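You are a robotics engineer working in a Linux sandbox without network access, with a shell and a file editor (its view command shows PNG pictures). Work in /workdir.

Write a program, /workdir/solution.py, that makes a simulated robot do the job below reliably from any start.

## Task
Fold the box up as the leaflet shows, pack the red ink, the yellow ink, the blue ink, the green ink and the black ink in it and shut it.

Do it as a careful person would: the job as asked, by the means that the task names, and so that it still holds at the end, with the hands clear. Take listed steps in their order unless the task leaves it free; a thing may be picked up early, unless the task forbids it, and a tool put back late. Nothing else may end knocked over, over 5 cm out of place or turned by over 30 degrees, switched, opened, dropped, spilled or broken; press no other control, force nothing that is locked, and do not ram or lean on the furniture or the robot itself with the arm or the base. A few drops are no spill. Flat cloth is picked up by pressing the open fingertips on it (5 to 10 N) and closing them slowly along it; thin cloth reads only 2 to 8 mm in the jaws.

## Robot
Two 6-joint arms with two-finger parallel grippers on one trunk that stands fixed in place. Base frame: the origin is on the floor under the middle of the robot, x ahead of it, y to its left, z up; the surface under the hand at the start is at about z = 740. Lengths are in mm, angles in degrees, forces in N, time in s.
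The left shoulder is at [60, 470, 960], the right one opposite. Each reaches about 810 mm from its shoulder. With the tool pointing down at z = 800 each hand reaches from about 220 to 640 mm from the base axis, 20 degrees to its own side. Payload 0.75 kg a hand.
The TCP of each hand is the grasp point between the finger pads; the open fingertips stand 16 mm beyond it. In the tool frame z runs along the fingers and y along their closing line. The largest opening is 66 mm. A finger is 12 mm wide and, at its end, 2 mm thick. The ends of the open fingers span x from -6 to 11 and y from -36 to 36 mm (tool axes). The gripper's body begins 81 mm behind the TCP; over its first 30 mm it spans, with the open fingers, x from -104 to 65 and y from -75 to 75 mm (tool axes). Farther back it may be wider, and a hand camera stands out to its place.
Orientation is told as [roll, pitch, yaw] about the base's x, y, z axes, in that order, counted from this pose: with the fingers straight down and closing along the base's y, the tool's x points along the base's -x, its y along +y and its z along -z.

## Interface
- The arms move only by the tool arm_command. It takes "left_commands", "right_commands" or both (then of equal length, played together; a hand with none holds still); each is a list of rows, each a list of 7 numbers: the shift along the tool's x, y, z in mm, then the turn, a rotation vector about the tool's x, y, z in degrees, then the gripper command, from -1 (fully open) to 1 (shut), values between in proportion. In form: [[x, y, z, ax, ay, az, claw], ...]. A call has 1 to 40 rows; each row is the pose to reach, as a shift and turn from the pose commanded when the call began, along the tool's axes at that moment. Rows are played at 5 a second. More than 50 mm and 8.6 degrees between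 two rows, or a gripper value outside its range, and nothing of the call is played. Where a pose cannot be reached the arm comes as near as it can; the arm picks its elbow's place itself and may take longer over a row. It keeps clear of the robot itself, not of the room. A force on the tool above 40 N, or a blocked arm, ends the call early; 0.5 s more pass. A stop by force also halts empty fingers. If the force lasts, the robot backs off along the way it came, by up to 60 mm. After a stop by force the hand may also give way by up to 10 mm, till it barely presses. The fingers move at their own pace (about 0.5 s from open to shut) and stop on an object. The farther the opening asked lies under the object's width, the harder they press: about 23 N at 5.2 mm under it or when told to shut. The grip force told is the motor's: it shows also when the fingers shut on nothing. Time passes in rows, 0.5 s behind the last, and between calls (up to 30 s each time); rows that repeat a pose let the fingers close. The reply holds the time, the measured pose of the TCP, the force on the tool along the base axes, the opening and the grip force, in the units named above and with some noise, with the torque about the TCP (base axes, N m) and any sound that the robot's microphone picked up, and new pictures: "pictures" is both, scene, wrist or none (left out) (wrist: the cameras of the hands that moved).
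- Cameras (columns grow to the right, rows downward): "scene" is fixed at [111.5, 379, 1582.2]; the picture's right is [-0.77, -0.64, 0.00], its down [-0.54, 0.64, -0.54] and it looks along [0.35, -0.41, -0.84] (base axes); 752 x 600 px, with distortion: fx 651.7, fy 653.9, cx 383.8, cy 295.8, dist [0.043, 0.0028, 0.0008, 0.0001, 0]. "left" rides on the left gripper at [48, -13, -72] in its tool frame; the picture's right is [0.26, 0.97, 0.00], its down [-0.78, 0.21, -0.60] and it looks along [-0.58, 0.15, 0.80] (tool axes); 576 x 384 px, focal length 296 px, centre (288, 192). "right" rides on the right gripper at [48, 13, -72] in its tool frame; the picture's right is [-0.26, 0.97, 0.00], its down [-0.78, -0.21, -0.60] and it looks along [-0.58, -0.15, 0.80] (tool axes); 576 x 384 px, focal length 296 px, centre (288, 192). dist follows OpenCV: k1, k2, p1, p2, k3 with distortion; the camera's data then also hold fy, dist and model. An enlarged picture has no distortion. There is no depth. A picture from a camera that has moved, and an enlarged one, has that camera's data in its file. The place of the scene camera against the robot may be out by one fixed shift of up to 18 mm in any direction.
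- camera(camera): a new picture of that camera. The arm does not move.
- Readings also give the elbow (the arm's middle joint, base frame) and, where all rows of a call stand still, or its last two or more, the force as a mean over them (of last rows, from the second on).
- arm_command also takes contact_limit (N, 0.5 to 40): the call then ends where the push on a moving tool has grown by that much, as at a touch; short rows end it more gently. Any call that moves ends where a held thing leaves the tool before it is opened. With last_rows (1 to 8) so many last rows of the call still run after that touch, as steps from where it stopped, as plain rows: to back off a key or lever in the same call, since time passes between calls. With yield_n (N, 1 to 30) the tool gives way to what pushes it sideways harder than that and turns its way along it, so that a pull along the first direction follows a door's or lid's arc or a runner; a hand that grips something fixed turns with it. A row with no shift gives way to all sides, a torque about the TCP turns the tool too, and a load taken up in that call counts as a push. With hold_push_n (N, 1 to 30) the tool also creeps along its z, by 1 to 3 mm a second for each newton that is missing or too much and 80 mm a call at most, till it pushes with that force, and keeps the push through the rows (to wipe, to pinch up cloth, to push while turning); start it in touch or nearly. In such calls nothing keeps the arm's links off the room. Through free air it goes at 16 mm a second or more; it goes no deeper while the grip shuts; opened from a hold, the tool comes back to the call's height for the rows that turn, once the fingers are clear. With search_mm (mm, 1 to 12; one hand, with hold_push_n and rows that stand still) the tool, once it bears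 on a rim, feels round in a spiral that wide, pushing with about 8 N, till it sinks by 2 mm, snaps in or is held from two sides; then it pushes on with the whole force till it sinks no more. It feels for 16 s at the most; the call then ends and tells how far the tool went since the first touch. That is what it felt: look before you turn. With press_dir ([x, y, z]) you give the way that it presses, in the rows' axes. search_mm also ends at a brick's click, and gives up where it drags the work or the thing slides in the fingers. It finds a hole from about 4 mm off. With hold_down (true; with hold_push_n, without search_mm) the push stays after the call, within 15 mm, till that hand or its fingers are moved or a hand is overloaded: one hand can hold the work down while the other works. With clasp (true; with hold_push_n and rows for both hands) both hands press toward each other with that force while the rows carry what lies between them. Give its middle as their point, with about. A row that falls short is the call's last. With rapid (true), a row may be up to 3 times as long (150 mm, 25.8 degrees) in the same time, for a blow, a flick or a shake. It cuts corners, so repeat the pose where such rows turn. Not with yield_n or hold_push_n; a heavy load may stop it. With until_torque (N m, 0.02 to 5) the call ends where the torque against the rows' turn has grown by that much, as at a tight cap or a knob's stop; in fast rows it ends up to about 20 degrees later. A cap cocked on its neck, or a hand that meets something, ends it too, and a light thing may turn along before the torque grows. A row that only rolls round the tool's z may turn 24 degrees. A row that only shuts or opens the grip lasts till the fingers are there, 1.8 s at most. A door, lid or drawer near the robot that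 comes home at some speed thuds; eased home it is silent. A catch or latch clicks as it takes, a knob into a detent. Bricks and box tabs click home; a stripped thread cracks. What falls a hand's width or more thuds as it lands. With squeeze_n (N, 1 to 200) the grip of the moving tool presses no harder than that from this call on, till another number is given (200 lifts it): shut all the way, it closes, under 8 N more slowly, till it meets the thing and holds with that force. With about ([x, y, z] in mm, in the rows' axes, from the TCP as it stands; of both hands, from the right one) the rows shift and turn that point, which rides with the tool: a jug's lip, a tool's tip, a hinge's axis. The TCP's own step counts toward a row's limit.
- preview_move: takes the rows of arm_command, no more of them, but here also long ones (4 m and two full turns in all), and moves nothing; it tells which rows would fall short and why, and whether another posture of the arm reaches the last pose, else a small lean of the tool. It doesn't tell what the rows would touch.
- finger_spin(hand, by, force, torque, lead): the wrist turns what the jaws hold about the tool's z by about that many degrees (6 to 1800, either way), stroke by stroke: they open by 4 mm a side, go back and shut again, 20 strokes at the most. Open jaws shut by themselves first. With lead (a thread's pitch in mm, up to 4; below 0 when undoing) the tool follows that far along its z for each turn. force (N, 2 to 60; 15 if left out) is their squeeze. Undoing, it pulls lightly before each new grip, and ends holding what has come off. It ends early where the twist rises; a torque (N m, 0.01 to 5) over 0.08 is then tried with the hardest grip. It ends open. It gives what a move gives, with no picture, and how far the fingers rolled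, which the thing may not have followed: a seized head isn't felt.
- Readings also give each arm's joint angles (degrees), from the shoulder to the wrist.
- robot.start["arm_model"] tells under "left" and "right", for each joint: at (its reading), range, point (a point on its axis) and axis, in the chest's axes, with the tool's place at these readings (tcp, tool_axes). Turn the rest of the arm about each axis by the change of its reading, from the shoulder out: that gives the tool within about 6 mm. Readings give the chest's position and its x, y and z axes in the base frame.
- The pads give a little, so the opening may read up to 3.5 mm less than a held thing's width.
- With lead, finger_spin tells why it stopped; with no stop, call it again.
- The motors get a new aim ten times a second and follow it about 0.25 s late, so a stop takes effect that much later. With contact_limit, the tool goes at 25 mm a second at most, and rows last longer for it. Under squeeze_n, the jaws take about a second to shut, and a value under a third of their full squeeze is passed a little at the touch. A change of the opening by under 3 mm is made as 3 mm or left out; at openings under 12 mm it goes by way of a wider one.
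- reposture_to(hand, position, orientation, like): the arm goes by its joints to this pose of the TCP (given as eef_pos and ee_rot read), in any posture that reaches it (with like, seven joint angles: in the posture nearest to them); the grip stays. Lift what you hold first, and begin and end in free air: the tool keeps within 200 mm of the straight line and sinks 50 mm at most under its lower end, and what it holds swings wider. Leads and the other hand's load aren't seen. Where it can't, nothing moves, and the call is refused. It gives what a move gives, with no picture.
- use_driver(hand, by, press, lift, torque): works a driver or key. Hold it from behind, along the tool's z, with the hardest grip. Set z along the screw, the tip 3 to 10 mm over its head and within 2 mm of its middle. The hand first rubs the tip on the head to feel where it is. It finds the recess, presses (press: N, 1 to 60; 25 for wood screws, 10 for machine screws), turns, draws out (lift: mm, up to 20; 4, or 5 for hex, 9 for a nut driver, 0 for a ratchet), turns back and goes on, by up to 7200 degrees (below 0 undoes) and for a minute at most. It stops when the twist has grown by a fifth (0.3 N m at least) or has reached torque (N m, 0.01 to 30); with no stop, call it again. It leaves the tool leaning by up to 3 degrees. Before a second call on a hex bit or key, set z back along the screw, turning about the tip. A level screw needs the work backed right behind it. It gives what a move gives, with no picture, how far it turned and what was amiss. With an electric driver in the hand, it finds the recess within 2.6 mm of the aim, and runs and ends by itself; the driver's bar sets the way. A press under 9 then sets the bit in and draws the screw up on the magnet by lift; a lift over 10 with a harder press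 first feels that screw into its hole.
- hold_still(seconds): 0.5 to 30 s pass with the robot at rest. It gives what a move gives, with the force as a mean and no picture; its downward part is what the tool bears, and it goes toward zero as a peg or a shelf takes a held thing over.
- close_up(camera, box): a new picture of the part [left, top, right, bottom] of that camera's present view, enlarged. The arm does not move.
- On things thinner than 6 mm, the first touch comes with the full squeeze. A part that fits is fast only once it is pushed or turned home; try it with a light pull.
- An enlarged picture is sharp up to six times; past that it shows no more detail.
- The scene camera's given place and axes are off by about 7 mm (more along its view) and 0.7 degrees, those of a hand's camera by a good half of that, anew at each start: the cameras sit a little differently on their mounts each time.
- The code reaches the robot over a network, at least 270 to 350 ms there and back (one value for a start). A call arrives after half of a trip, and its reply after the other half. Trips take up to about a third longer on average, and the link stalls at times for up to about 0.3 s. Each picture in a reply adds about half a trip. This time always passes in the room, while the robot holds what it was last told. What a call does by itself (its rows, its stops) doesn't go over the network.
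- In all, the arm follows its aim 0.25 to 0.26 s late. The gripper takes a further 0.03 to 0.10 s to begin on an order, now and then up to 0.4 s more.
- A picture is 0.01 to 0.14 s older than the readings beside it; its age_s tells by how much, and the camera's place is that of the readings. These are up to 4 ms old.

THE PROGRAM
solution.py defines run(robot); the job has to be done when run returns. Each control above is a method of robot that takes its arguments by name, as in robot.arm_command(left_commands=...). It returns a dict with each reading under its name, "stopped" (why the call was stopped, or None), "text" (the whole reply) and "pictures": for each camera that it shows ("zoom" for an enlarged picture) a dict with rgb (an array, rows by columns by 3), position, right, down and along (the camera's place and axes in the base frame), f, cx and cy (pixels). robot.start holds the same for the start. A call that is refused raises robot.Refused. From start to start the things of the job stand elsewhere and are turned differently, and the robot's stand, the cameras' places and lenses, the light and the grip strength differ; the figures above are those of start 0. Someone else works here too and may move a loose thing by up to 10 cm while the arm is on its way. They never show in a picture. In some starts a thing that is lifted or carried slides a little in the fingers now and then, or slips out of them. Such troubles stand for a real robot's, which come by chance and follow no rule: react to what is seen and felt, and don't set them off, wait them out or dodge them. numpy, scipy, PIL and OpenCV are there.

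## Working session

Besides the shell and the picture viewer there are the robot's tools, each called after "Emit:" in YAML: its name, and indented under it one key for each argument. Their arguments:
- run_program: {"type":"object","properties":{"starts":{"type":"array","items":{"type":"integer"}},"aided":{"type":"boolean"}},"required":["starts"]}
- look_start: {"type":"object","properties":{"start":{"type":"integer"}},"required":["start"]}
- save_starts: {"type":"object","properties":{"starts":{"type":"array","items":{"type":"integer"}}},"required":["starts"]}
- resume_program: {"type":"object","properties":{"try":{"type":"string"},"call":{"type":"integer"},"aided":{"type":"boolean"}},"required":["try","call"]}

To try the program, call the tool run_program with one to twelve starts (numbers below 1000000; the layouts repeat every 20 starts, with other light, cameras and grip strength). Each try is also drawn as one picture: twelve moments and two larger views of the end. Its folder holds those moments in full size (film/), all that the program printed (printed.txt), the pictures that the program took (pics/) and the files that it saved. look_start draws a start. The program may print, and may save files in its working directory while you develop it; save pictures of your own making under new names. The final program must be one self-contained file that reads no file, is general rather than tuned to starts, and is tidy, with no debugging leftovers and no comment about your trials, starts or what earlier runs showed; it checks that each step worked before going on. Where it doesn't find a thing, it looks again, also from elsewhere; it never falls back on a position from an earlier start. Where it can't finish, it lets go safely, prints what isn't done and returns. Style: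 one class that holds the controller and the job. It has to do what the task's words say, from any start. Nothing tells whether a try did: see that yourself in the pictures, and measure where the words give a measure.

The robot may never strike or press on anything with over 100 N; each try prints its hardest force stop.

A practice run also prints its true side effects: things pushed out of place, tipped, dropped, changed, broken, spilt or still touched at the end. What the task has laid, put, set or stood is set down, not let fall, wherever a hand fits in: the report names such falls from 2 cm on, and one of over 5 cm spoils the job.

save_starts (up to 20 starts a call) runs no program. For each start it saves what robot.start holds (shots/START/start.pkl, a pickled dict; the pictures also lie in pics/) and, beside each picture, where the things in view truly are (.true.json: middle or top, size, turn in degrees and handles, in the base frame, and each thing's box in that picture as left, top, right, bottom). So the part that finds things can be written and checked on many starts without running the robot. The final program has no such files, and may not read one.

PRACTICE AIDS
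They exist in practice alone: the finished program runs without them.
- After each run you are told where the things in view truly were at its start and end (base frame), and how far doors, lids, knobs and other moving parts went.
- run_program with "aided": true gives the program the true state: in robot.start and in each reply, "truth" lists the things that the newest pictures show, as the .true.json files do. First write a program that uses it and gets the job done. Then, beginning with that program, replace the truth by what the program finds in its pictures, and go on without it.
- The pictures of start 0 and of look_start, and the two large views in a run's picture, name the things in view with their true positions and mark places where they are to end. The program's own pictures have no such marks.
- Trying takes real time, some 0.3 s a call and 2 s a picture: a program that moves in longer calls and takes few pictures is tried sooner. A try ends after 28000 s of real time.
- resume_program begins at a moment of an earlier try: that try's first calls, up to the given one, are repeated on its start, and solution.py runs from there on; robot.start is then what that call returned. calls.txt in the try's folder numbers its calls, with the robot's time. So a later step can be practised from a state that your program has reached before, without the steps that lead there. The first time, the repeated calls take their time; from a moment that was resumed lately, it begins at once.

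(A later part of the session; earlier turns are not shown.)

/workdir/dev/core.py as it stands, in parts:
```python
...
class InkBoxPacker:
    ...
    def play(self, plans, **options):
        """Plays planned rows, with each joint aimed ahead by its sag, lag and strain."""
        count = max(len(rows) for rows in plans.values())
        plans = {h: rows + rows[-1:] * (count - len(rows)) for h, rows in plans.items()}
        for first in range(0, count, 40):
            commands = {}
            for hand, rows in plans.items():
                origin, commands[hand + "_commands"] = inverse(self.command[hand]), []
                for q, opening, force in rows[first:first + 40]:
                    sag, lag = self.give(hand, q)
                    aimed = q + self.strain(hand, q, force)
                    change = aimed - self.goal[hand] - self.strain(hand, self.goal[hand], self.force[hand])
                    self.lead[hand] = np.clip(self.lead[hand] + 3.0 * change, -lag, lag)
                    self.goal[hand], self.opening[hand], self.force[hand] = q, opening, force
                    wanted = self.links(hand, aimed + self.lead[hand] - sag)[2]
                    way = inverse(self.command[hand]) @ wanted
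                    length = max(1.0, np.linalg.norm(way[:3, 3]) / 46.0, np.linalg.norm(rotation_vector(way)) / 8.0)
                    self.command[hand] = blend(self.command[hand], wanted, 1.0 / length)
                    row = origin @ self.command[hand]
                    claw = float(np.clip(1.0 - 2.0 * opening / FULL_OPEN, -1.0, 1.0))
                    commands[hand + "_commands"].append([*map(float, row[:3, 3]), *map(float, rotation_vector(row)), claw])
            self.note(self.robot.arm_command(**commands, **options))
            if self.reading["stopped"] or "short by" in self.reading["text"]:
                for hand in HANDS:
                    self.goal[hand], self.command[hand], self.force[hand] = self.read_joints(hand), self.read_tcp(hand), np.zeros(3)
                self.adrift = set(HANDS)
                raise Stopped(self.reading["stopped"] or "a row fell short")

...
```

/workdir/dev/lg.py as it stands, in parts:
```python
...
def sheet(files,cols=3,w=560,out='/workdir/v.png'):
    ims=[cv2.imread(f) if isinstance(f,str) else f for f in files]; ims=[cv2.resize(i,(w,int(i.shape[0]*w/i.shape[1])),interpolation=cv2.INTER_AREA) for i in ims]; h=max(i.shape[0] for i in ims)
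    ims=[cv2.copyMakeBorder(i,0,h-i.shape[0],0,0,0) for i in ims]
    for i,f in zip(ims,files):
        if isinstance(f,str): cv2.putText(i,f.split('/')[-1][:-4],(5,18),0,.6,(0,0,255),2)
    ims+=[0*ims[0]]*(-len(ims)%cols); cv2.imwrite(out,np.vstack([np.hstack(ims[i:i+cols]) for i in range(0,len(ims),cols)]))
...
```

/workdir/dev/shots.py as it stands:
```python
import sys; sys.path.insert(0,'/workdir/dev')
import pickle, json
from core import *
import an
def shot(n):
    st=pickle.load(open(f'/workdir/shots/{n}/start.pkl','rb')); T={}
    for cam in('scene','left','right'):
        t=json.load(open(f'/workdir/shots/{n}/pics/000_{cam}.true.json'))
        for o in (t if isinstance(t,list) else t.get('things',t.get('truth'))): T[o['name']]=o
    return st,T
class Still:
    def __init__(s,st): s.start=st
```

```bash
cd /workdir/runs/064_start200; ls pics/*.png | sed 's/pics.//' | awk -F_ '$1>=370 && $1<=570' | tr '\n' ' '; sed -n '420,530p' calls.txt | tr '\n' ';' | sed 's/arm_command/a/g; s/ s / /g'; cat /workdir/dev/harness.py; cat /workdir/dev/lg.py
```

```text
372_right.png 373_zoom.png 381_left.png 382_right.png 383_zoom.png 392_right.png 393_zoom.png 405_left.png 406_right.png 407_zoom.png 412_left.png 413_right.png 414_zoom.png 423_left.png 424_zoom.png 437_left.png 438_zoom.png 444_left.png 445_zoom.png 458_left.png 459_zoom.png 469_left.png 470_right.png 471_zoom.png 478_left.png 479_zoom.png 486_left.png 487_zoom.png 496_left.png 497_right.png 498_zoom.png 507_left.png 508_zoom.png 522_left.png 523_right.png 524_zoom.png 529_left.png 530_right.png 531_zoom.png 540_left.png 541_zoom.png 555_left.png 556_right.png 557_zoom.png 562_left.png 564_right.png 565_zoom.png 420 820.7 a;421 822.3 a;422 824.2 a;423 826.0 a;424 827.3 a;425 828.6 hold_still;426 829.0 camera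;427 829.5 camera;428 830.1 close_up;429 832.1 a;430 833.8 a;431 834.8 a;432 838.9 a;433 840.6 a;434 841.9 hold_still;435 842.2 camera;436 842.8 close_up;437 845.0 a;438 848.0 a;439 855.9 hold_still;440 860.0 a;441 861.3 hold_still;442 861.7 camera;443 862.2 close_up;444 865.7 a;445 867.6 hold_still;446 871.7 a;447 873.1 a;448 875.0 a;449 877.3 a;450 878.5 a;451 879.9 hold_still;452 880.2 camera;453 880.8 camera;454 881.3 close_up;455 883.3 a;456 885.4 a;457 886.4 a;458 887.7 a;459 891.8 a;460 893.4 a;461 894.8 hold_still;462 895.1 camera;463 895.6 close_up;464 897.8 a;465 903.1 a;466 906.6 a;467 909.3 a;468 910.3 a;469 912.2 hold_still;470 913.2 a;471 914.9 a;472 916.4 a;473 918.2 a;474 919.7 a;475 921.5 a;476 922.9 hold_still;477 923.2 camera;478 923.8 camera;479 924.3 close_up;480 930.0 a;481 931.1 a;482 932.5 a;483 933.8 hold_still;484 934.1 camera;485 934.7 camera;486 935.2 close_up;487 939.3 a;488 941.1 a;489 942.2 a;490 943.5 a;491 947.5 a;492 949.2 a;493 950.5 hold_still;494 950.9 camera;495 951.4 close_up;496 953.3 a;497 957.2 a;498 960.6 a;499 963.3 a;500 964.4 a;501 966.2 hold_still;502 967.3 a;503 969.1 a;504 970.6 a;505 972.5 a;506 973.9 a;507 975.8 a;508 977.1 hold_still;509 977.5 camera;510 978.0 camera;511 978.6 close_up;512 984.5 a;513 985.8 a;514 987.0 a;515 988.4 hold_still;516 988.8 camera;517 989.3 camera;518 989.8 close_up;519 991.9 a;520 993.8 a;521 994.8 a;522 998.1 a;523 1001.4 a;524 1002.6 a;525 1006.5 a;526 1008.2 a;527 1009.5 hold_still;528 1009.9 camera;529 1010.4 close_up;530 1012.5 a;

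import pickle, traceback, time, os
np.set_printoptions(precision=1, suppress=True, linewidth=250)
NAMES = {'box front wall': 'front wall', 'box wall top': 'wall top', 'box inner wall': 'inner wall', 'box back wall': 'back wall', 'box lid': 'lid', 'box lid flap': 'flap'}
for a, b in (('right', 'near'), ('left', 'far')):
    NAMES.update({f'box {a} side': f'{b} side', f'box {a} front ear': f'{b} front ear', f'box {a} back ear': f'{b} back ear', f'box {a} lid wing': f'{b} wing'})
SHORT = {n: ''.join(w[0] for w in n.split()) for n in CREASES}; SHORT.update({'lid': 'lid', 'flap': 'flap', 'near wing': 'nW', 'far wing': 'fW'})
import builtins
def print(*a):
    t=' '.join(map(str,a))
    with open('trace.txt','a') as f: f.write(t+'\n')
    if t.startswith(('Trying','Stopped','END','Traceback')): builtins.print(t[:300])
class Spy:
    def __init__(s, robot, n0=0):
        s._r = robot; s.start = robot.start; s.Refused = robot.Refused; s.n = n0; s.log = []; s.fits = []; s.truth = {}; s.tag = ''; s.job = None; s.shown = {}; s.npic = 0
        s.note('start', {}, robot.start)
    def note(s, name, kw, r):
        for t in r.get('truth', []) or []: s.truth[t['name']] = dict(t, n=s.n)
        if name != 'start':
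            for c, p in (r.get('pictures') or {}).items(): p['index'] = s.npic; p['n'] = s.n; s.npic += 1
        e = {k: v for k, v in r.items() if k != 'text'}; e['pictures'] = {c: {k: v for k, v in p.items() if k != 'rgb'} for c, p in (r.get('pictures') or {}).items()}
        extra = [l[:110] for l in r['text'].split('\n') if l and not l.startswith(('time_s', 'left_', 'right_', 'chest', 'left joints', 'right joints')) and 'times; it has' not in l and not l.startswith('stops so far')]
        if extra and name not in ('start', 'camera', 'close_up'): print('   !', s.n, extra)
        e.update(tag=s.tag, call=name, n=s.n, extra=extra)
        j = s.job
        if j is not None: e.update(state=pickle.dumps({k: v for k, v in j.__dict__.items() if k not in ('robot', 'bare', 'reading', 'scene') and not callable(v)}))
        s.log.append(e)
    def __getattr__(s, name):
        f = getattr(s._r, name)
        def call(**kw):
            r = f(**kw); s.n += 1; s.note(name, kw, r); return r
        return call
class Dev(InkBoxPacker):
    dry = False; fix = np.eye(4)
    def ck(s, name=None):
        if s.dry: return
        d = {k: v for k, v in s.__dict__.items() if k != 'robot' and not callable(v)}; d['reading'] = {k: v for k, v in s.reading.items() if k != 'pictures'}
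        d['bare'] = np.packbits(s.bare)
        pickle.dump((s.robot.n, d, s.robot.truth), open(f'ck_{name or s.robot.n}.pkl', 'wb'))
    def begin(s, what):
        s.robot.tag = what; s.ck(); print('==', s.robot.n, 't%.0f' % s.reading['time_s'], what)
        s.robot.troubles = getattr(s.robot.job, '_tr', 0) + (what == 'find the box again'); s._tr = s.robot.troubles
        if STOP and what.startswith(STOP) or s._tr > MAXTR or s.reading['time_s'] > MAXT: raise KeyboardInterrupt
    def vary(s, *options):
        v = options[int(abs(s.shoulder['left'][0] * 1000) + sum(p[0] for p in s.inks.values()) / 3) % len(options)]; print('   vary', v); return v
    def log(s, *a):
        print('  ', s.robot.n, *a)
    def true_box(s):
        b = s.robot.truth['box']; return s.fix @ pose(turn(2, b['yaw']), [*b['centre'][:2], 740])
    def true_angles(s): return {NAMES[k]: t['now'] for k, t in s.robot.truth.items() if k in NAMES}
    def ang(s):
        out = []
        for n, a in s.true_angles().items():
            if abs(a - s.robot.shown.get(n, 0)) >= 2.5: out.append(f"{SHORT[n]}={a:.0f}"); s.robot.shown[n] = a
        return ' '.join(out)
    def trace(s, hand, note, frame=np.eye(4), attitude=np.eye(4)):
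        if s.dry: return
        aided = 'box' in s.robot.truth
        B = s.true_box() if aided else s.box; W = inverse(frame) @ inverse(B) @ s.where(hand) @ inverse(attitude); d = inverse(s.box) @ B
        print('  ', s.robot.n, note, W[:3, 3].round().astype(int), 'F', ((B @ frame)[:3, :3].T @ s.reading[hand + '_force']).round().astype(int), s.ang(), 'd(%.0f %.0f %.0f)' % (d[0, 3], d[1, 3], yaw_of(d)),
              'op%.0f/%.0f' % (s.reading[hand + '_opening'], s.reading[hand + '_finger_force']) if s.opening[hand] < 65 else '')
    def fit_box(s, views, box, angles, creases):
        out = InkBoxPacker.fit_box(s, views, box, angles, creases)
        if not getattr(s, 'noted', False):
            s.robot.fits.append(dict(n=s.robot.n, tag=s.robot.tag, views=[{k: v for k, v in w.items() if k not in ('rgb', 'level', 'clues')} for w in views], box=box, angles=dict(angles), creases=creases,
                set_creases=set(s.set_creases), out=out, truth=(s.true_box(), s.true_angles()) if 'box' in s.robot.truth else None))
        s.noted = True
        return out
    def log_box(s, box, angles, share, names):
        s.noted = False; text = ' '.join(f"{SHORT[n]}:{angles.get(n, 0):.0f}" for n in names); bad = False
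        if 'box' in s.robot.truth:
            d = inverse(s.true_box()) @ box; A = s.true_angles(); bad = np.linalg.norm(d[:2, 3]) > 5 or abs(yaw_of(d)) > 2.5
            wrong = {n: angles.get(n, 0) - a for n, a in A.items() if abs(angles.get(n, 0) - a) > (5 if n in names or n == 'back wall' else 10)}
            bad |= any(abs(e) > 12 for e in wrong.values())
            text += ' e(%.0f %.0f %.0f) ' % (d[0, 3], d[1, 3], yaw_of(d)) + ' '.join(f"{SHORT[n]}{e:+.0f}" for n, e in wrong.items()) + ' | ' + s.ang() + (' tilt %d' % s.robot.truth['box']['tilt'] if s.robot.truth['box']['tilt'] else '')
        print('  ', s.robot.n, 'VISION' if bad else 'see', 'q%.2f' % share, '(%.0f %.0f %.0f)' % (box[0, 3], box[1, 3], yaw_of(box) % 360), text)
    def calibrate(s):
        InkBoxPacker.calibrate(s); s.noted = False
        if 'box' in s.robot.truth: s.fix = shift(*(s.box[:3, 3] - s.true_box()[:3, 3])); print('fix', s.fix[:3, 3], 'yaw %.1f' % yaw_of(inverse(s.true_box()) @ s.box))
    def note_inks(s, views):
        seen = InkBoxPacker.note_inks(s, views); T = s.robot.truth
        print('  ', s.robot.n, 'inks', ' '.join(c + str(s.inks[c][:2].round().astype(int)) + ('e%.0f' % np.linalg.norm((s.inks[c] - apply(s.fix, T[c + ' ink']['centre']))[:2]) if c + ' ink' in T else '') for c in INKS if c in seen))
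        return seen
def revive(robot, blob):
    n, d, truth = pickle.loads(blob)
    spy = Spy(robot, n); job = Dev.__new__(Dev); job.__dict__.update(d); job.robot = spy; spy.truth = dict(truth, **spy.truth)
    job.tries = Counter()
    job.bare = np.unpackbits(job.bare)[:TABLE_MAP[..., 0].size].reshape(TABLE_MAP.shape[:2])
    return job
def run(robot):
    job = revive(robot, RESUME) if RESUME else Dev(Spy(robot))
    job.robot.job = job; job._tr = 0
    try: experiment(job)
    except KeyboardInterrupt: pass
    except Exception: print(traceback.format_exc()[-1500:])
    finally:
        pickle.dump((job.robot.log, job.robot.fits), open('log.pkl', 'wb')); job.ck('end'); print('END t%.0f' % job.reading['time_s'], job.robot.n)
STOP = None; MAXTR = 7; MAXT = 2600
def experiment(s):
    if RESUME: s.work = s.carry_on
    s.run()
import sys,glob,pickle; sys.path.insert(0,'/workdir/dev')
from core import *
import shots
np.set_printoptions(precision=0,suppress=True,linewidth=200)
def folder(r): 
    a,b=r.split('_'); return glob.glob(f'/workdir/runs/{int(a):03d}_start{b}')[0]
def load(r): return pickle.load(open(folder(r)+'/log.pkl','rb'))
def job(e):
    j=InkBoxPacker.__new__(InkBoxPacker); j.__dict__.update(pickle.loads(e['state'])); j.reading=e; return j
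def show(r,a,b):
    for e in load(r)[0]:
        if a<=e['n']<=b and 'state' in e and 'left_eef_pos' in e and e['call'] not in('camera','close_up'):
            j=job(e); s=f"{e['n']} {e['call'][:4]}"
            for h in HANDS: s+=f" | {(inverse(j.box)@j.where(h))[:3,3]} aim{(inverse(j.box)@j.target(h))[:3,3]} F{j.box[:3,:3].T@e[h+'_force']} op{e[h+'_opening']:.0f}/{e[h+'_finger_force']:.0f}"
            print(s.replace('. ',' ').replace('.]',']').replace('  ',' '))
def pics(r): return sorted(glob.glob(folder(r)+'/pics/*.png'))
def sheet(files,cols=3,w=560,out='/workdir/v.png'):
    ims=[cv2.imread(f) if isinstance(f,str) else f for f in files]; ims=[cv2.resize(i,(w,int(i.shape[0]*w/i.shape[1])),interpolation=cv2.INTER_AREA) for i in ims]; h=max(i.shape[0] for i in ims)
    ims=[cv2.copyMakeBorder(i,0,h-i.shape[0],0,0,0) for i in ims]
    for i,f in zip(ims,files):
        if isinstance(f,str): cv2.putText(i,f.split('/')[-1][:-4],(5,18),0,.6,(0,0,255),2)
    ims+=[0*ims[0]]*(-len(ims)%cols); cv2.imwrite(out,np.vstack([np.hstack(ims[i:i+cols]) for i in range(0,len(ims),cols)]))
def picmap(r):
    P=[f for f in pics(r) if not f.split('/')[-1].startswith('000')]; m={}
    for e in load(r)[0][1:]:
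        for c,p in e['pictures'].items(): m[e['n']]=P[p['index']]
    return m
if __name__=='__main__':
    if sys.argv[1]=='p': m=picmap(sys.argv[2]); sheet([m[n] for n in m if any(a<=n<=b for a,b in eval(sys.argv[3]))],int(sys.argv[4]) if len(sys.argv)>4 else 3,int(sys.argv[5]) if len(sys.argv)>5 else 480)
    else: show(sys.argv[1],int(sys.argv[2]),int(sys.argv[3]))
```

```bash
cd /workdir/dev; python -c "
from lg import *
d='/workdir/runs/064_start200/pics/'
sheet([d+n+'.png' for n in '469_left 470_right 471_zoom 478_left 479_zoom 486_left 487_zoom 496_left 498_zoom 507_left 508_zoom 522_left 523_right 524_zoom 540_left 541_zoom'.split()],4,450)"
```

```text
(no output)
```

View /workdir/v.png

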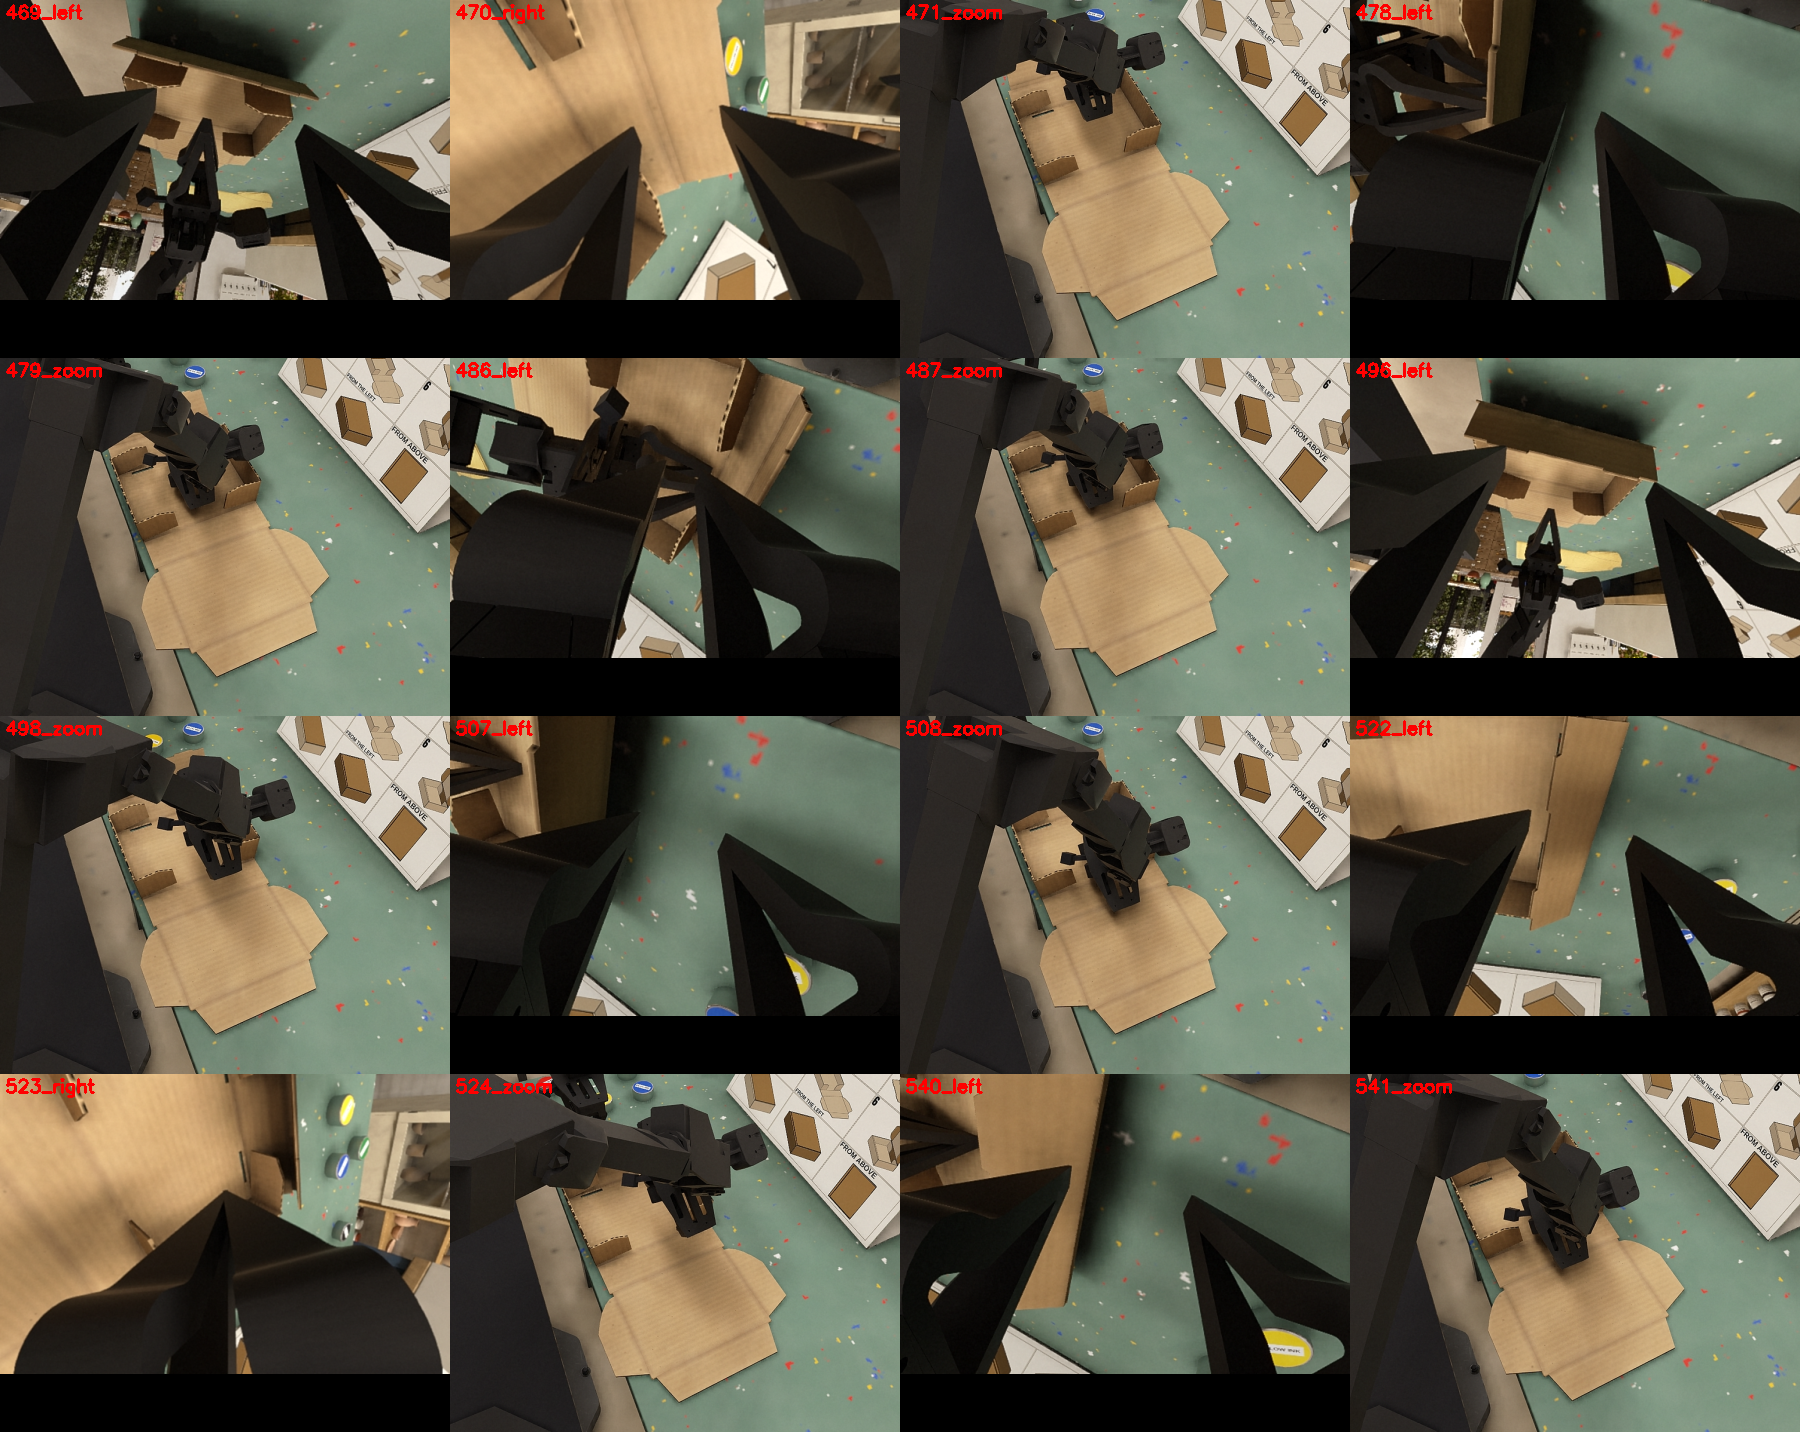

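```bash
cd /workdir; sed -n '/def straddle/,$p' dev/parts/60_fold.py | grep -n "trace\|log\|ck(" ; cat cmp; for r in 63 62 61; do ./cmp $r 'crease the front|roll the front' 'crease|bent|roll|pinch|see|VISION' 330 2>/dev/null; done | head -120
```

```text
25:        self.trace("left", "bent")
41:        self.trace("left", "rolled")
60:                self.trace("left", "pinched")
67:                        self.trace("left", f"wiped {force}")
#!/bin/bash
# cmp RUN 'step regex' 'line regex'
for d in /workdir/runs/$(printf %03d $1)_start*; do s=${d##*start}; awk -v s=$s -v a="$2" -v b="$3" '/^==/{p=($0~a); next} p&&$0~b{sub(/^ +/,""); print s": "$0}' $d/trace.txt | cut -c1-${4:-150}; done
101: 373 see q0.82 (340 -97 180)  e(0 1 1)  | fw=39
101: 381 see q0.87 (340 -96 180)  e(0 1 1)  | 
101: 383 bent [ 51 -87  60] F [  5 -12   6] fw=63 iw=20 wt=48 d(-1 -2 -1) op16/0
101: 388 see q0.87 (341 -95 180) wt:34 e(0 1 1) wt+7 | fw=43 iw=8 wt=28
101: 399 see q0.85 (341 -95 180)  e(0 1 1)  | 
101: 408 see q0.86 (341 -95 180)  e(0 1 1)  | 
101: 410 rolled [ 49 -69  24] F [ 5 -7  7] ns=90 fw=88 fs=90 nfe=90 iw=51 wt=98 d(-0 -1 -1) op40/2
101: 414 pinched [ 48 -67  10] F [-3  4 -4] iw=109 wt=70 ffe=90 d(-0 3 -0) op10/22
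101: 426 see q0.82 (340 -93 180) fw:92 e(1 -2 1)  | 
103: 450 see q0.84 (341 -99 181)  e(-1 -1 -0)  | fw=39
103: 458 see q0.90 (341 -96 180)  e(-0 -2 -1)  | 
103: 460 bent [ 45 -91  58] F [  5 -13   6] fw=64 wt=50 iw=16 d(0 1 1) op15/0
103: 465 see q0.91 (342 -95 181) wt:32 e(-0 -1 -0)  | fw=44 wt=29 iw=6
103: 476 see q0.85 (342 -95 181)  e(-1 -1 -0)  | 
103: 485 see q0.90 (342 -95 181)  e(-1 -2 -0)  | 
103: 487 rolled [ 47 -73  23] F [ 6 -8  6] nfe=91 fw=89 wt=98 iw=56 ns=90 fs=90 d(1 1 0) op40/2
103: 491 pinched [ 44 -70  10] F [-7 12 -5] wt=72 iw=108 ffe=90 d(1 7 1) op9/9
103: 501 pinched [ 43 -71  17] F [-3  7  0]  d(4 5 1) op9/14
103: 513 see q0.90 (339 -97 181) fw:90 e(-1 -2 -1)  | 
105: 506 see q0.80 (342 -102 180)  e(0 -1 -1)  | nfe=82 fw=39
105: 514 see q0.83 (342 -100 180)  e(0 -1 -1)  | 
105: 516 bent [ 47 -91  60] F [  7 -18  11] fw=61 wt=51 iw=19 d(-0 1 1) op15/0
105: 521 see q0.86 (343 -100 180) wt:36 e(1 -1 -1) wt+6 | fw=43 wt=30 iw=8
105: 532 see q0.79 (343 -100 180)  e(0 -1 -1)  | 
105: 541 see q0.81 (343 -100 180)  e(0 -1 -1)  | 
105: 543 rolled [ 46 -72  22] F [ 6 -7  6] ns=90 nfe=90 fw=88 wt=98 iw=52 fs=90 d(1 1 1) op41/1
105: 547 pinched [ 46 -68  11] F [-4  8 -3] wt=70 iw=105 ffe=90 d(0 6 1) op12/20
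105: 559 see q0.76 (342 -106 180) fw:86 e(-0 0 -1)  | 
109: 466 see q0.82 (342 -102 180)  e(1 -1 0)  | fw=43
109: 474 see q0.89 (342 -101 180)  e(1 0 0)  | 
109: 476 bent [ 49 -89  60] F [  4 -14   7] fw=61 wt=58 iw=12 d(-1 -1 -0) op16/0
109: 481 see q0.87 (343 -100 180) wt:38 e(1 0 0)  | fw=48 wt=34 iw=2
109: 492 see q0.81 (344 -100 180)  e(0 -0 0)  | 
109: 501 see q0.86 (344 -100 180)  e(0 1 0)  | 
109: 503 rolled [ 49 -71  21] F [ 5 -8  6] nfe=92 fw=91 wt=98 iw=54 ns=90 fs=90 d(-0 -1 -0) op41/1
109: 507 pinched [ 47 -68   8] F [-2  4 -4] wt=72 iw=108 ffe=90 d(-0 6 -0) op8/17
109: 519 see q0.93 (342 -102 180) fw:90 e(2 -2 0)  | 
110: 388 see q0.84 (340 -99 180)  e(-0 1 1)  | fw=33
110: 396 see q0.88 (340 -97 180)  e(0 0 1)  | 
110: 398 bent [ 51 -88  58] F [  6 -14   8] fw=63 wt=52 iw=15 d(-0 -0 -1) op16/0
110: 403 see q0.92 (341 -96 180) wt:32 e(-1 -0 1)  | fw=37 wt=29 iw=7
110: 414 see q0.83 (341 -97 180)  e(-0 0 1)  | 
110: 423 see q0.83 (341 -96 180)  e(-0 1 1)  | 
110: 425 rolled [ 49 -70  22] F [ 5 -9  7] ns=91 nfe=90 fw=89 wt=98 iw=55 fs=91 d(0 -1 -1) op41/1
110: 429 pinched [ 47 -68  11] F [-1  0 -3] wt=72 iw=108 ffe=90 d(-1 6 -0) op9/12
110: 441 see q0.90 (340 -99 180) fw:92 e(0 -2 1)  | 
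114: 393 see q0.82 (340 -98 180)  e(0 -1 -0)  | fw=39
114: 401 see q0.88 (340 -95 180)  e(1 -0 -0)  | 
114: 403 bent [ 48 -90  59] F [  6 -13   7] fw=65 wt=49 iw=15 d(-1 0 0) op15/0
114: 408 see q0.87 (341 -95 180) wt:31 e(1 -1 -0)  | fw=43 wt=29 iw=6
114: 419 see q0.81 (341 -95 180)  e(-0 -0 -0)  | 
114: 428 see q0.84 (341 -95 180)  e(0 -1 -0)  | 
114: 430 rolled [ 49 -72  22] F [ 5 -9  7] nfe=90 ns=90 fw=89 wt=98 iw=54 fs=90 d(-0 -0 0) op40/2
114: 434 pinched [ 49 -69  11] F [-5  8 -4] wt=71 iw=109 ffe=90 d(-2 6 0) op9/13
114: 446 see q0.89 (341 -100 180) fw:86 e(-1 1 -0)  | 
118: 391 see q0.84 (342 -104 180)  e(-0 -2 -0)  | fw=39
118: 399 see q0.88 (341 -102 180)  e(1 -1 -0)  | 
118: 401 bent [ 48 -91  60] F [  5 -11   7] fw=63 iw=15 wt=53 d(-1 1 0) op16/0
118: 406 see q0.90 (342 -101 180) wt:31 e(0 -1 -0)  | fw=43 iw=5 wt=31
118: 417 see q0.82 (342 -102 180)  e(-0 -1 -0)  | 
118: 426 see q0.84 (342 -102 180)  e(1 -0 0)  | 
118: 428 rolled [ 48 -72  23] F [ 4 -8  6] ns=91 nfe=90 fw=88 iw=51 wt=98 fs=90 d(-1 0 -0) op41/2
118: 432 pinched [ 47 -72  11] F [ 0 -2 -4] iw=108 wt=72 ffe=90 d(-2 7 1) op8/19
118: 444 see q0.89 (341 -104 180) fw:90 e(-0 -3 -0)  | 
119: 487 see q0.91 (342 -101 180)  e(-1 -0 0)  | fw=39
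119: 495 see q0.93 (341 -98 180)  e(1 0 0)  | 
119: 497 bent [ 49 -90  58] F [  5 -14   6] fw=65 wt=46 iw=16 d(-1 -0 -0) op15/0
119: 502 see q0.93 (341 -97 181) wt:29 e(0 -1 -0)  | fw=43 wt=26 iw=6
119: 513 see q0.88 (342 -97 180)  e(-1 -0 -1)  | 
119: 522 see q0.90 (342 -97 180)  e(-0 -0 -1)  | 
119: 524 rolled [ 47 -72  21] F [ 4 -7  5] ns=90 nfe=92 fw=91 wt=98 iw=57 fs=91 d(0 0 1) op40/2
119: 528 pinched [ 45 -68  11] F [-3  6 -4] wt=72 iw=108 ffe=90 d(1 4 1) op9/10
119: 540 see q0.90 (341 -99 180) fw:86 e(-0 2 0)  | 
124: 373 see q0.92 (341 -98 181)  e(1 0 1)  | fw=38
124: 381 see q0.95 (340 -96 181)  e(1 0 1)  | 
124: 383 bent [ 50 -88  59] F [  4 -13   7] fw=64 wt=49 iw=17 d(-2 -1 -1) op16/0
124: 388 see q0.94 (341 -95 181) wt:32 e(1 -0 1)  | fw=43 wt=28 iw=7
124: 399 see q0.91 (341 -96 181)  e(1 0 1)  | 
124: 408 see q0.93 (342 -95 181)  e(1 1 1)  | 
124: 410 rolled [ 49 -71  23] F [ 5 -7  7] nfe=90 ns=90 fw=88 wt=98 iw=52 fs=90 d(-1 -0 -1) op41/2
124: 414 pinched [ 47 -54   8] F [-3  7 -6] ns=87 fw=83 wt=36 iw=91 d(-1 -10 -1) op41/27
124: 424 VISION q0.95 (340 -104 182) fw:50 wt:72 iw:17 e(2 -1 1) wt+29 iw-35 | nfe=84 ns=83 fw=50 wt=43 iw=53 fs=82
124: 431 VISION q0.94 (341 -106 182)  e(1 0 1) wt+30 iw-33 | 
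124: 440 VISION q0.95 (341 -106 182)  e(1 1 1) wt+28 iw-32 | 
124: 442 rolled [ 50 -61  42] F [  7 -13  20] nfe=90 ns=87 fw=80 wt=54 iw=61 fs=92 d(-1 -1 -1) op41/1
124: 449 pinched [ 50 -66  26] F [  5 -14   6] fw=89 wt=76 iw=94 ffe=90 d(-2 4 -2) op13/27
124: 459 pinched [ 51 -67  22] F [  4 -14   4] iw=101 d(-3 3 -2) op12/24
124: 476 see q0.90 (343 -110 181) fw:88 e(2 0 1)  | fs=89
132: 418 see q0.93 (340 -98 180)  e(0 1 1)  | fw=38
132: 426 see q0.94 (340 -94 180)  e(1 0 1)  | 
132: 428 bent [ 49 -90  58] F [  5 -14   7] fw=63 ns=82 wt=49 iw=17 d(-1 -0 -1) op15/0
132: 433 see q0.95 (341 -94 180) wt:32 e(1 1 1)  | fw=42 wt=29 iw=7
132: 444 see q0.89 (342 -95 180)  e(1 1 1)  | 
132: 453 see q0.91 (342 -94 179)  e(1 0 0)  | 
132: 455 rolled [ 49 -70  23] F [ 6 -9  7] fw=88 ns=90 wt=98 nfe=90 iw=53 fs=90 d(0 -0 -0) op41/2
132: 459 pinched [ 48 -68  14] F [-3  8 -3] wt=72 iw=108 ffe=90 d(-0 8 -0) op8/20
132: 471 see q0.96 (340 -98 179) fw:90 e(1 -1 0)  | 
133: 408 see q0.91 (341 -103 179)  e(-2 -1 0)  | fw=40
133: 416 see q0.93 (341 -103 179)  e(-1 -0 0)  | 
133: 418 bent [ 47 -89  61] F [  6 -13   7] fw=63 wt=51 iw=17 d(1 0 -0) op16/0
133: 423 see q0.94 (342 -102 179) wt:32 e(-1 0 -1)  | fw=44 wt=30 iw=6
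133: 434 see q0.88 (342 -102 179)  e(-2 -0 -1)  | 
133: 443 see q0.91 (342 -102 179)  e(-1 0 -1)  | 
133: 445 rolled [ 46 -72  22] F [ 6 -8  6] fs=90 fw=88 wt=98 iw=54 ns=90 nfe=90 d(1 -0 1) op40/2
133: 449 pinched [ 45 -70   8] F [-2  5 -5] ffe=90 wt=71 iw=109 d(2 5 1) op8/26
133: 465 see q0.85 (340 -107 180) fw:86 e(-1 0 -0)  | 
136: 451 see q0.76 (341 -99 181)  e(1 1 1)  | fw=40
136: 459 see q0.75 (341 -97 181)  e(1 -1 1)  | 
136: 461 bent [ 49 -89  57] F [  6 -14   7] iw=17 wt=52 fw=63 d(-1 -0 -1) op15/0
136: 466 see q0.81 (342 -97 181) wt:34 e(1 0 1)  | iw=7 wt=30 fw=44
136: 477 see q0.77 (342 -98 181)  e(1 1 1)  | 
136: 486 see q0.76 (343 -97 181)  e(1 -0 1)  | 
136: 488 rolled [ 49 -70  20] F [ 6 -8  5] iw=58 wt=98 fw=90 nfe=92 ns=90 fs=90 d(-1 -1 -1) op40/2
136: 492 pinched [ 47 -68   7] F [-2  4 -5] iw=108 wt=72 ffe=90 d(-1 4 0) op9/14
136: 505 see q0.75 (341 -102 181) fw:84 e(1 3 1) fw-5 | 
```

```bash
cd /workdir/runs; nproc; for d in 064_*; do echo $d $(stat -c %y $d/solution.py $d/film.png | cut -c12-19); done; cd /workdir/dev; python -c "
from lg import *
import glob
d='/workdir/runs/064_start200/pics/'
F=[d+n+'.png' for n in '478_left 486_left 496_left 497_right 507_left 522_left'.split()]
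sheet(F,3,640)"
```

```text
2
064_start200 22:27:40 00:00:00
064_start201 22:27:03 00:00:00
064_start202 22:27:43 00:00:00
064_start203 22:27:04 00:00:00
064_start204 22:27:04 00:00:00
064_start205 22:26:20 00:00:00
064_start206 22:26:21 00:00:00
064_start207 22:26:20 00:00:00
064_start208 22:27:45 00:00:00
064_start209 22:26:20 00:00:00
064_start210 22:27:45 00:00:00
064_start211 22:27:01 00:00:00
```

View /workdir/v.png

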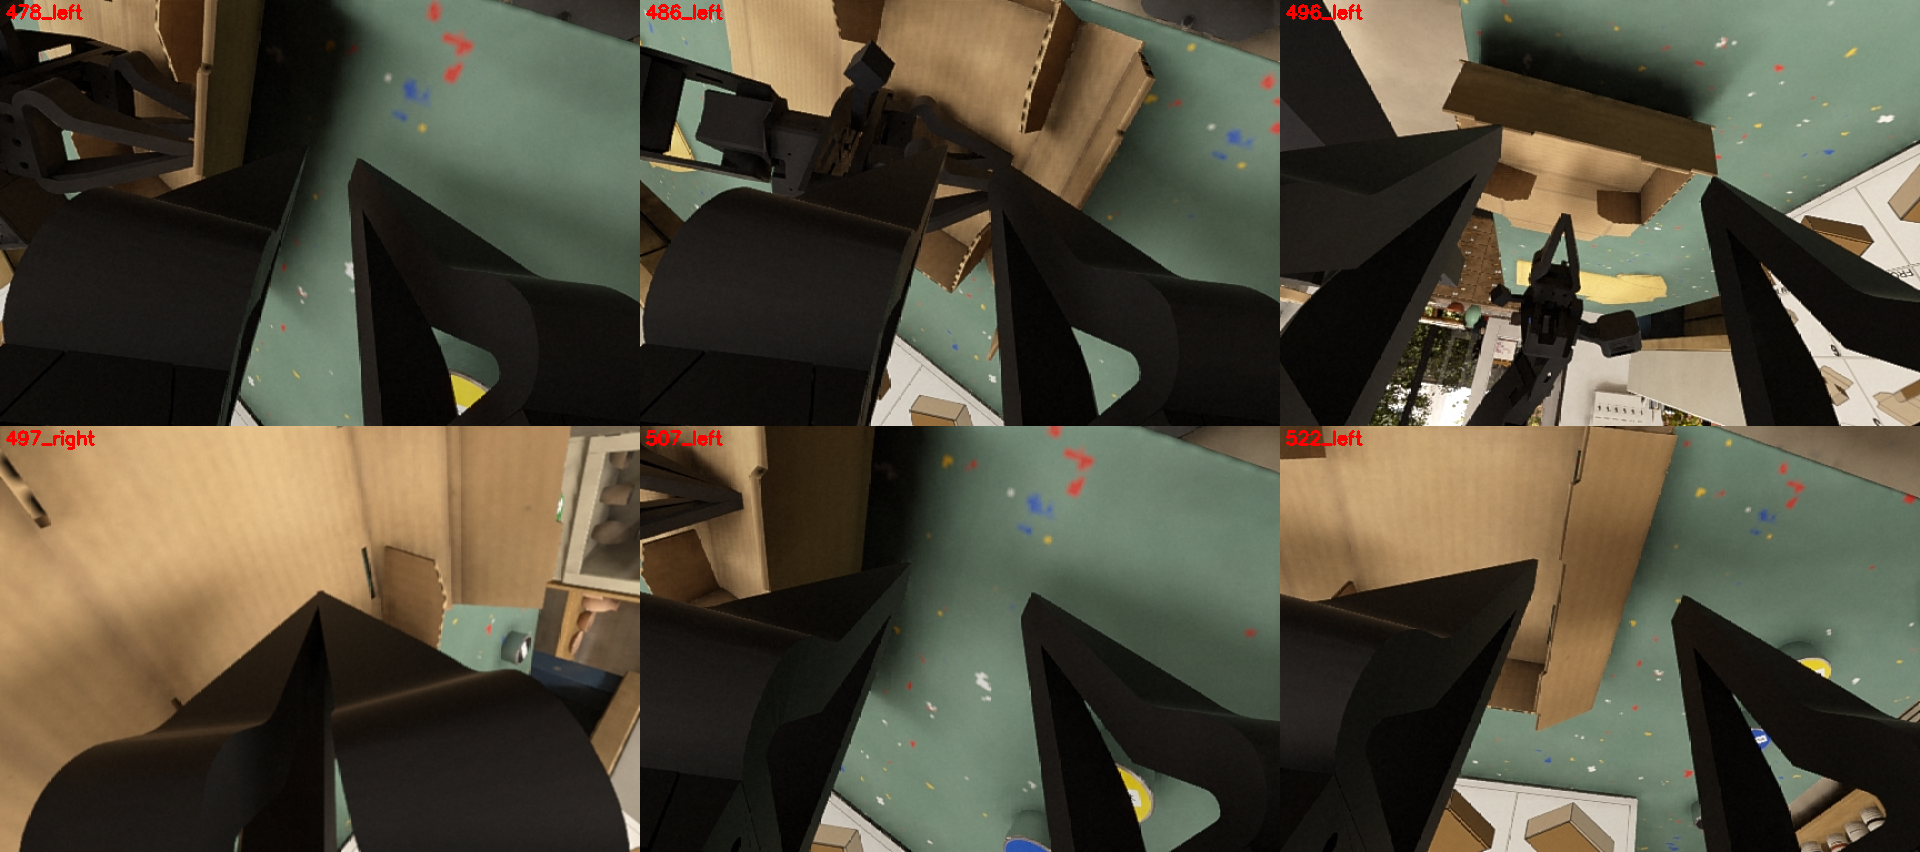

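Emit:
save_starts:
  starts: [200]

```text
shots/200: start.pkl, pics/000_scene.true.json, pics/000_right.true.json, pics/000_left.true.json
```

```bash
cd /workdir/runs/064_start200; cat pics/507_left.json; echo; cat pics/508_zoom.json; echo; cat pics/000_scene.json; echo; ls pics/*.png | head -20; cat /workdir/dev/shots.py; cat /workdir/dev/dry.py | head -60
```

```text
{"position": [248.0, 101.6, 874.4], "right": [-0.2655, 0.8438, -0.4664], "down": [0.7633, 0.4795, 0.4331], "along": [0.5891, -0.2409, -0.7714], "f": 296.1, "cx": 288.0, "cy": 192.0, "age_s": 0.043}
{"position": [180.7, -650.4, 1441.3], "right": [0.9162, -0.4008, 0.0], "down": [-0.2817, -0.644, -0.7113], "along": [0.2851, 0.6517, -0.7029], "f": 914.7, "cx": 378.0, "cy": 115.6, "age_s": 0.077}
{"position": [180.7, -650.4, 1441.3], "right": [0.9162, -0.4008, 0.0], "down": [-0.2817, -0.644, -0.7113], "along": [0.2851, 0.6517, -0.7029], "f": 566.1, "cx": 383.8, "cy": 295.8, "fy": 568.0, "dist": [0.043, 0.0028, 0.0008, 0.0001, 0], "model": "radial", "age_s": 0.077}
pics/000_left.png
pics/000_right.png
pics/000_scene.png
pics/006_scene.png
pics/007_scene.png
pics/011_left.png
pics/014_left.png
pics/018_left.png
pics/022_left.png
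pics/026_left.png
pics/030_left.png
pics/036_right.png
pics/040_right.png
pics/044_right.png
pics/046_right.png
pics/050_right.png
pics/054_right.png
pics/058_zoom.png
pics/059_scene.png
pics/063_left.png
import sys; sys.path.insert(0,'/workdir/dev')
import pickle, json
from core import *
import an
def shot(n):
    st=pickle.load(open(f'/workdir/shots/{n}/start.pkl','rb')); T={}
    for cam in('scene','left','right'):
        t=json.load(open(f'/workdir/shots/{n}/pics/000_{cam}.true.json'))
        for o in (t if isinstance(t,list) else t.get('things',t.get('truth'))): T[o['name']]=o
    return st,T
class Still:
    def __init__(s,st): s.start=st
import sys; sys.path.insert(0,'/workdir/dev')
import shots, geom
from geom import cloud, body, forearm, Mock
from core import *
ns={'__name__':'sol','RESUME':None}; exec(open('/workdir/dev/core.py').read()+open('/workdir/dev/harness.py').read(),ns); Dev=ns['Dev']
NOM={'wall top':32,'side':82,'ear':84,'front wall':46,'back wall':44,'wing':85,'flap':70,'lid':93}
LEAF=[(630,96),(606,40),(614,0),(610,0),(590,44),(638,0),(586,88),(648,16),(636,46),(634,-6),(636,116),(580,52),(598,24),(566,-70),(622,-12),(566,-105),(624,36),(630,-102),(632,18),(592,65)]
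def dry(n,verbose=False,until=None):
    st,T=shots.shot(n); m=Mock(None,st); spy=ns['Spy'](m); j=Dev(spy); m.j=j; j.dry=True; worst={}; at={}; out=[]
    ns['print']=(lambda *a,**k: out.append(' '.join(map(str,a))))
    j.box=pose(turn(2,T['box']['yaw']),[*T['box']['centre'][:2],740])
    inks={c:np.array([*T[c+' ink']['centre'][:2],740.]) for c in INKS if c+' ink' in T}
    for k,c in enumerate(INKS): inks.setdefault(c,np.array([250.+60*k,max(p[1] for p in inks.values())+0,740]))
    j.inks=inks; X,Y=TABLE_MAP[...,0],TABLE_MAP[...,1]; j.bare=((X>250)&(X<600)&(Y<max(105,max(p[1] for p in inks.values())+30))).astype(np.uint8)
    j.leaflet=LEAF[n]
    def find_box(*names):
        m.t+=5
        for k in names:
            if k=='back wall' and 'flap' in names: j.angles[k]=30
            elif k=='flap' and j.angles.get('lid',0)>70: j.angles[k]=90
            elif k=='front wall' and j.clicks: j.angles[k]=90
            else: j.angles[k]=next(v for w,v in NOM.items() if k.endswith(w))
        return 0
    j.find_box=find_box; j.look_at_pot=lambda hand,c,grip:(j.travel(hand, j.raised(hand, grip @ shift(z=-75), 75), FULL_OPEN, 80),0)[1]; j.has_pot=lambda h:True
    rep=m.reply
    def reply():
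        r=rep()
        if j.holding['left']=='wall': r['left_opening']=9; r['text']='heard: click, click' if not j.set_creases else ''
        return r
    m.reply=reply
    def view_blank(hand,*a):
        j.hand_view=lambda h:{}; j.fit_camera=lambda *a:(0,0,0); Dev.view_blank(j,hand,*a)
    play=Dev.play; cache={}
    def chk(plans,**k):
        N=max(map(len,plans.values())); prev=dict(j.goal); free=sys._getframe(1).f_code.co_name=='swing'
        key=(j.box.tobytes(),str(j.angles),str(j.inks))
        if key not in cache:
            saved=j.inks; j.inks={}; cache.clear(); cache[key]=j.obstacles(); j.inks=saved
        for i in range(0,N):
            C={};w={}
            for h in HANDS:
                q,o=plans[h][min(i,len(plans[h])-1)][:2] if h in plans else (j.goal[h],j.opening[h])
                M=j.hand_at(h,q); C[h]=apply(M,cloud(h,o)); F=forearm(j,h,q)
                if h in plans:
                    a=geom.env_clear(C[h],LEAF[n][0]); b=geom.env_clear(F,LEAF[n][0])
                    w[h[0]+'plat']=min(a[0],b[0]-40)+10; w[h[0]+'leaf']=min(geom.env_clear(np.vstack([C[h][C[h][:,1]<LEAF[n][1]+10],[[0,0,900]]]),LEAF[n][0])[1],b[1]-40)+15; B=apply(M,body(h,o)); w[h[0]+'low']=B[:,2].min()-740+5
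                    z=C[h][(C[h][:,1]>25)]; 
                    pots=[p for c,p in j.inks.items() if c not in spy.tag and c not in j.packed]
                    if pots: w[h[0]+'pots']=12+min(np.linalg.norm(np.maximum(np.c_[np.linalg.norm(C[h][:,:2]-p[:2],axis=1)-21,C[h][:,2]-761],0),axis=1).min() for p in pots)
                    w[h[0]+'q5']=abs(q[4])+8; w[h[0]+'dq']=35-abs(q-prev[h]).max(); prev[h]=q
                    if free: w[h[0]+'free']=cache[key].query(C[h],distance_upper_bound=40)[0].min()+5
            w['hands']=cKDTree(C['left']).query(C['right'],distance_upper_bound=50)[0].min()
            W=worst.setdefault(spy.tag,{})
            for k_,v in w.items():
                if v<W.get(k_,1e9): W[k_]=v; hh='left' if k_[0]=='l' else 'right' if k_[0]=='r' else list(plans)[0]; at[spy.tag,k_]=apply(inverse(j.box),j.hand_at(hh,prev[hh])[:3,3]).round().astype(int).tolist()
        return play(j,plans,**k)
    j.play=chk; ns['STOP']=until; j.take_stock=lambda: (_ for _ in ()).throw(KeyboardInterrupt)
    try:
        spy.tag='cal'
        for h in HANDS: j.park(h)
```

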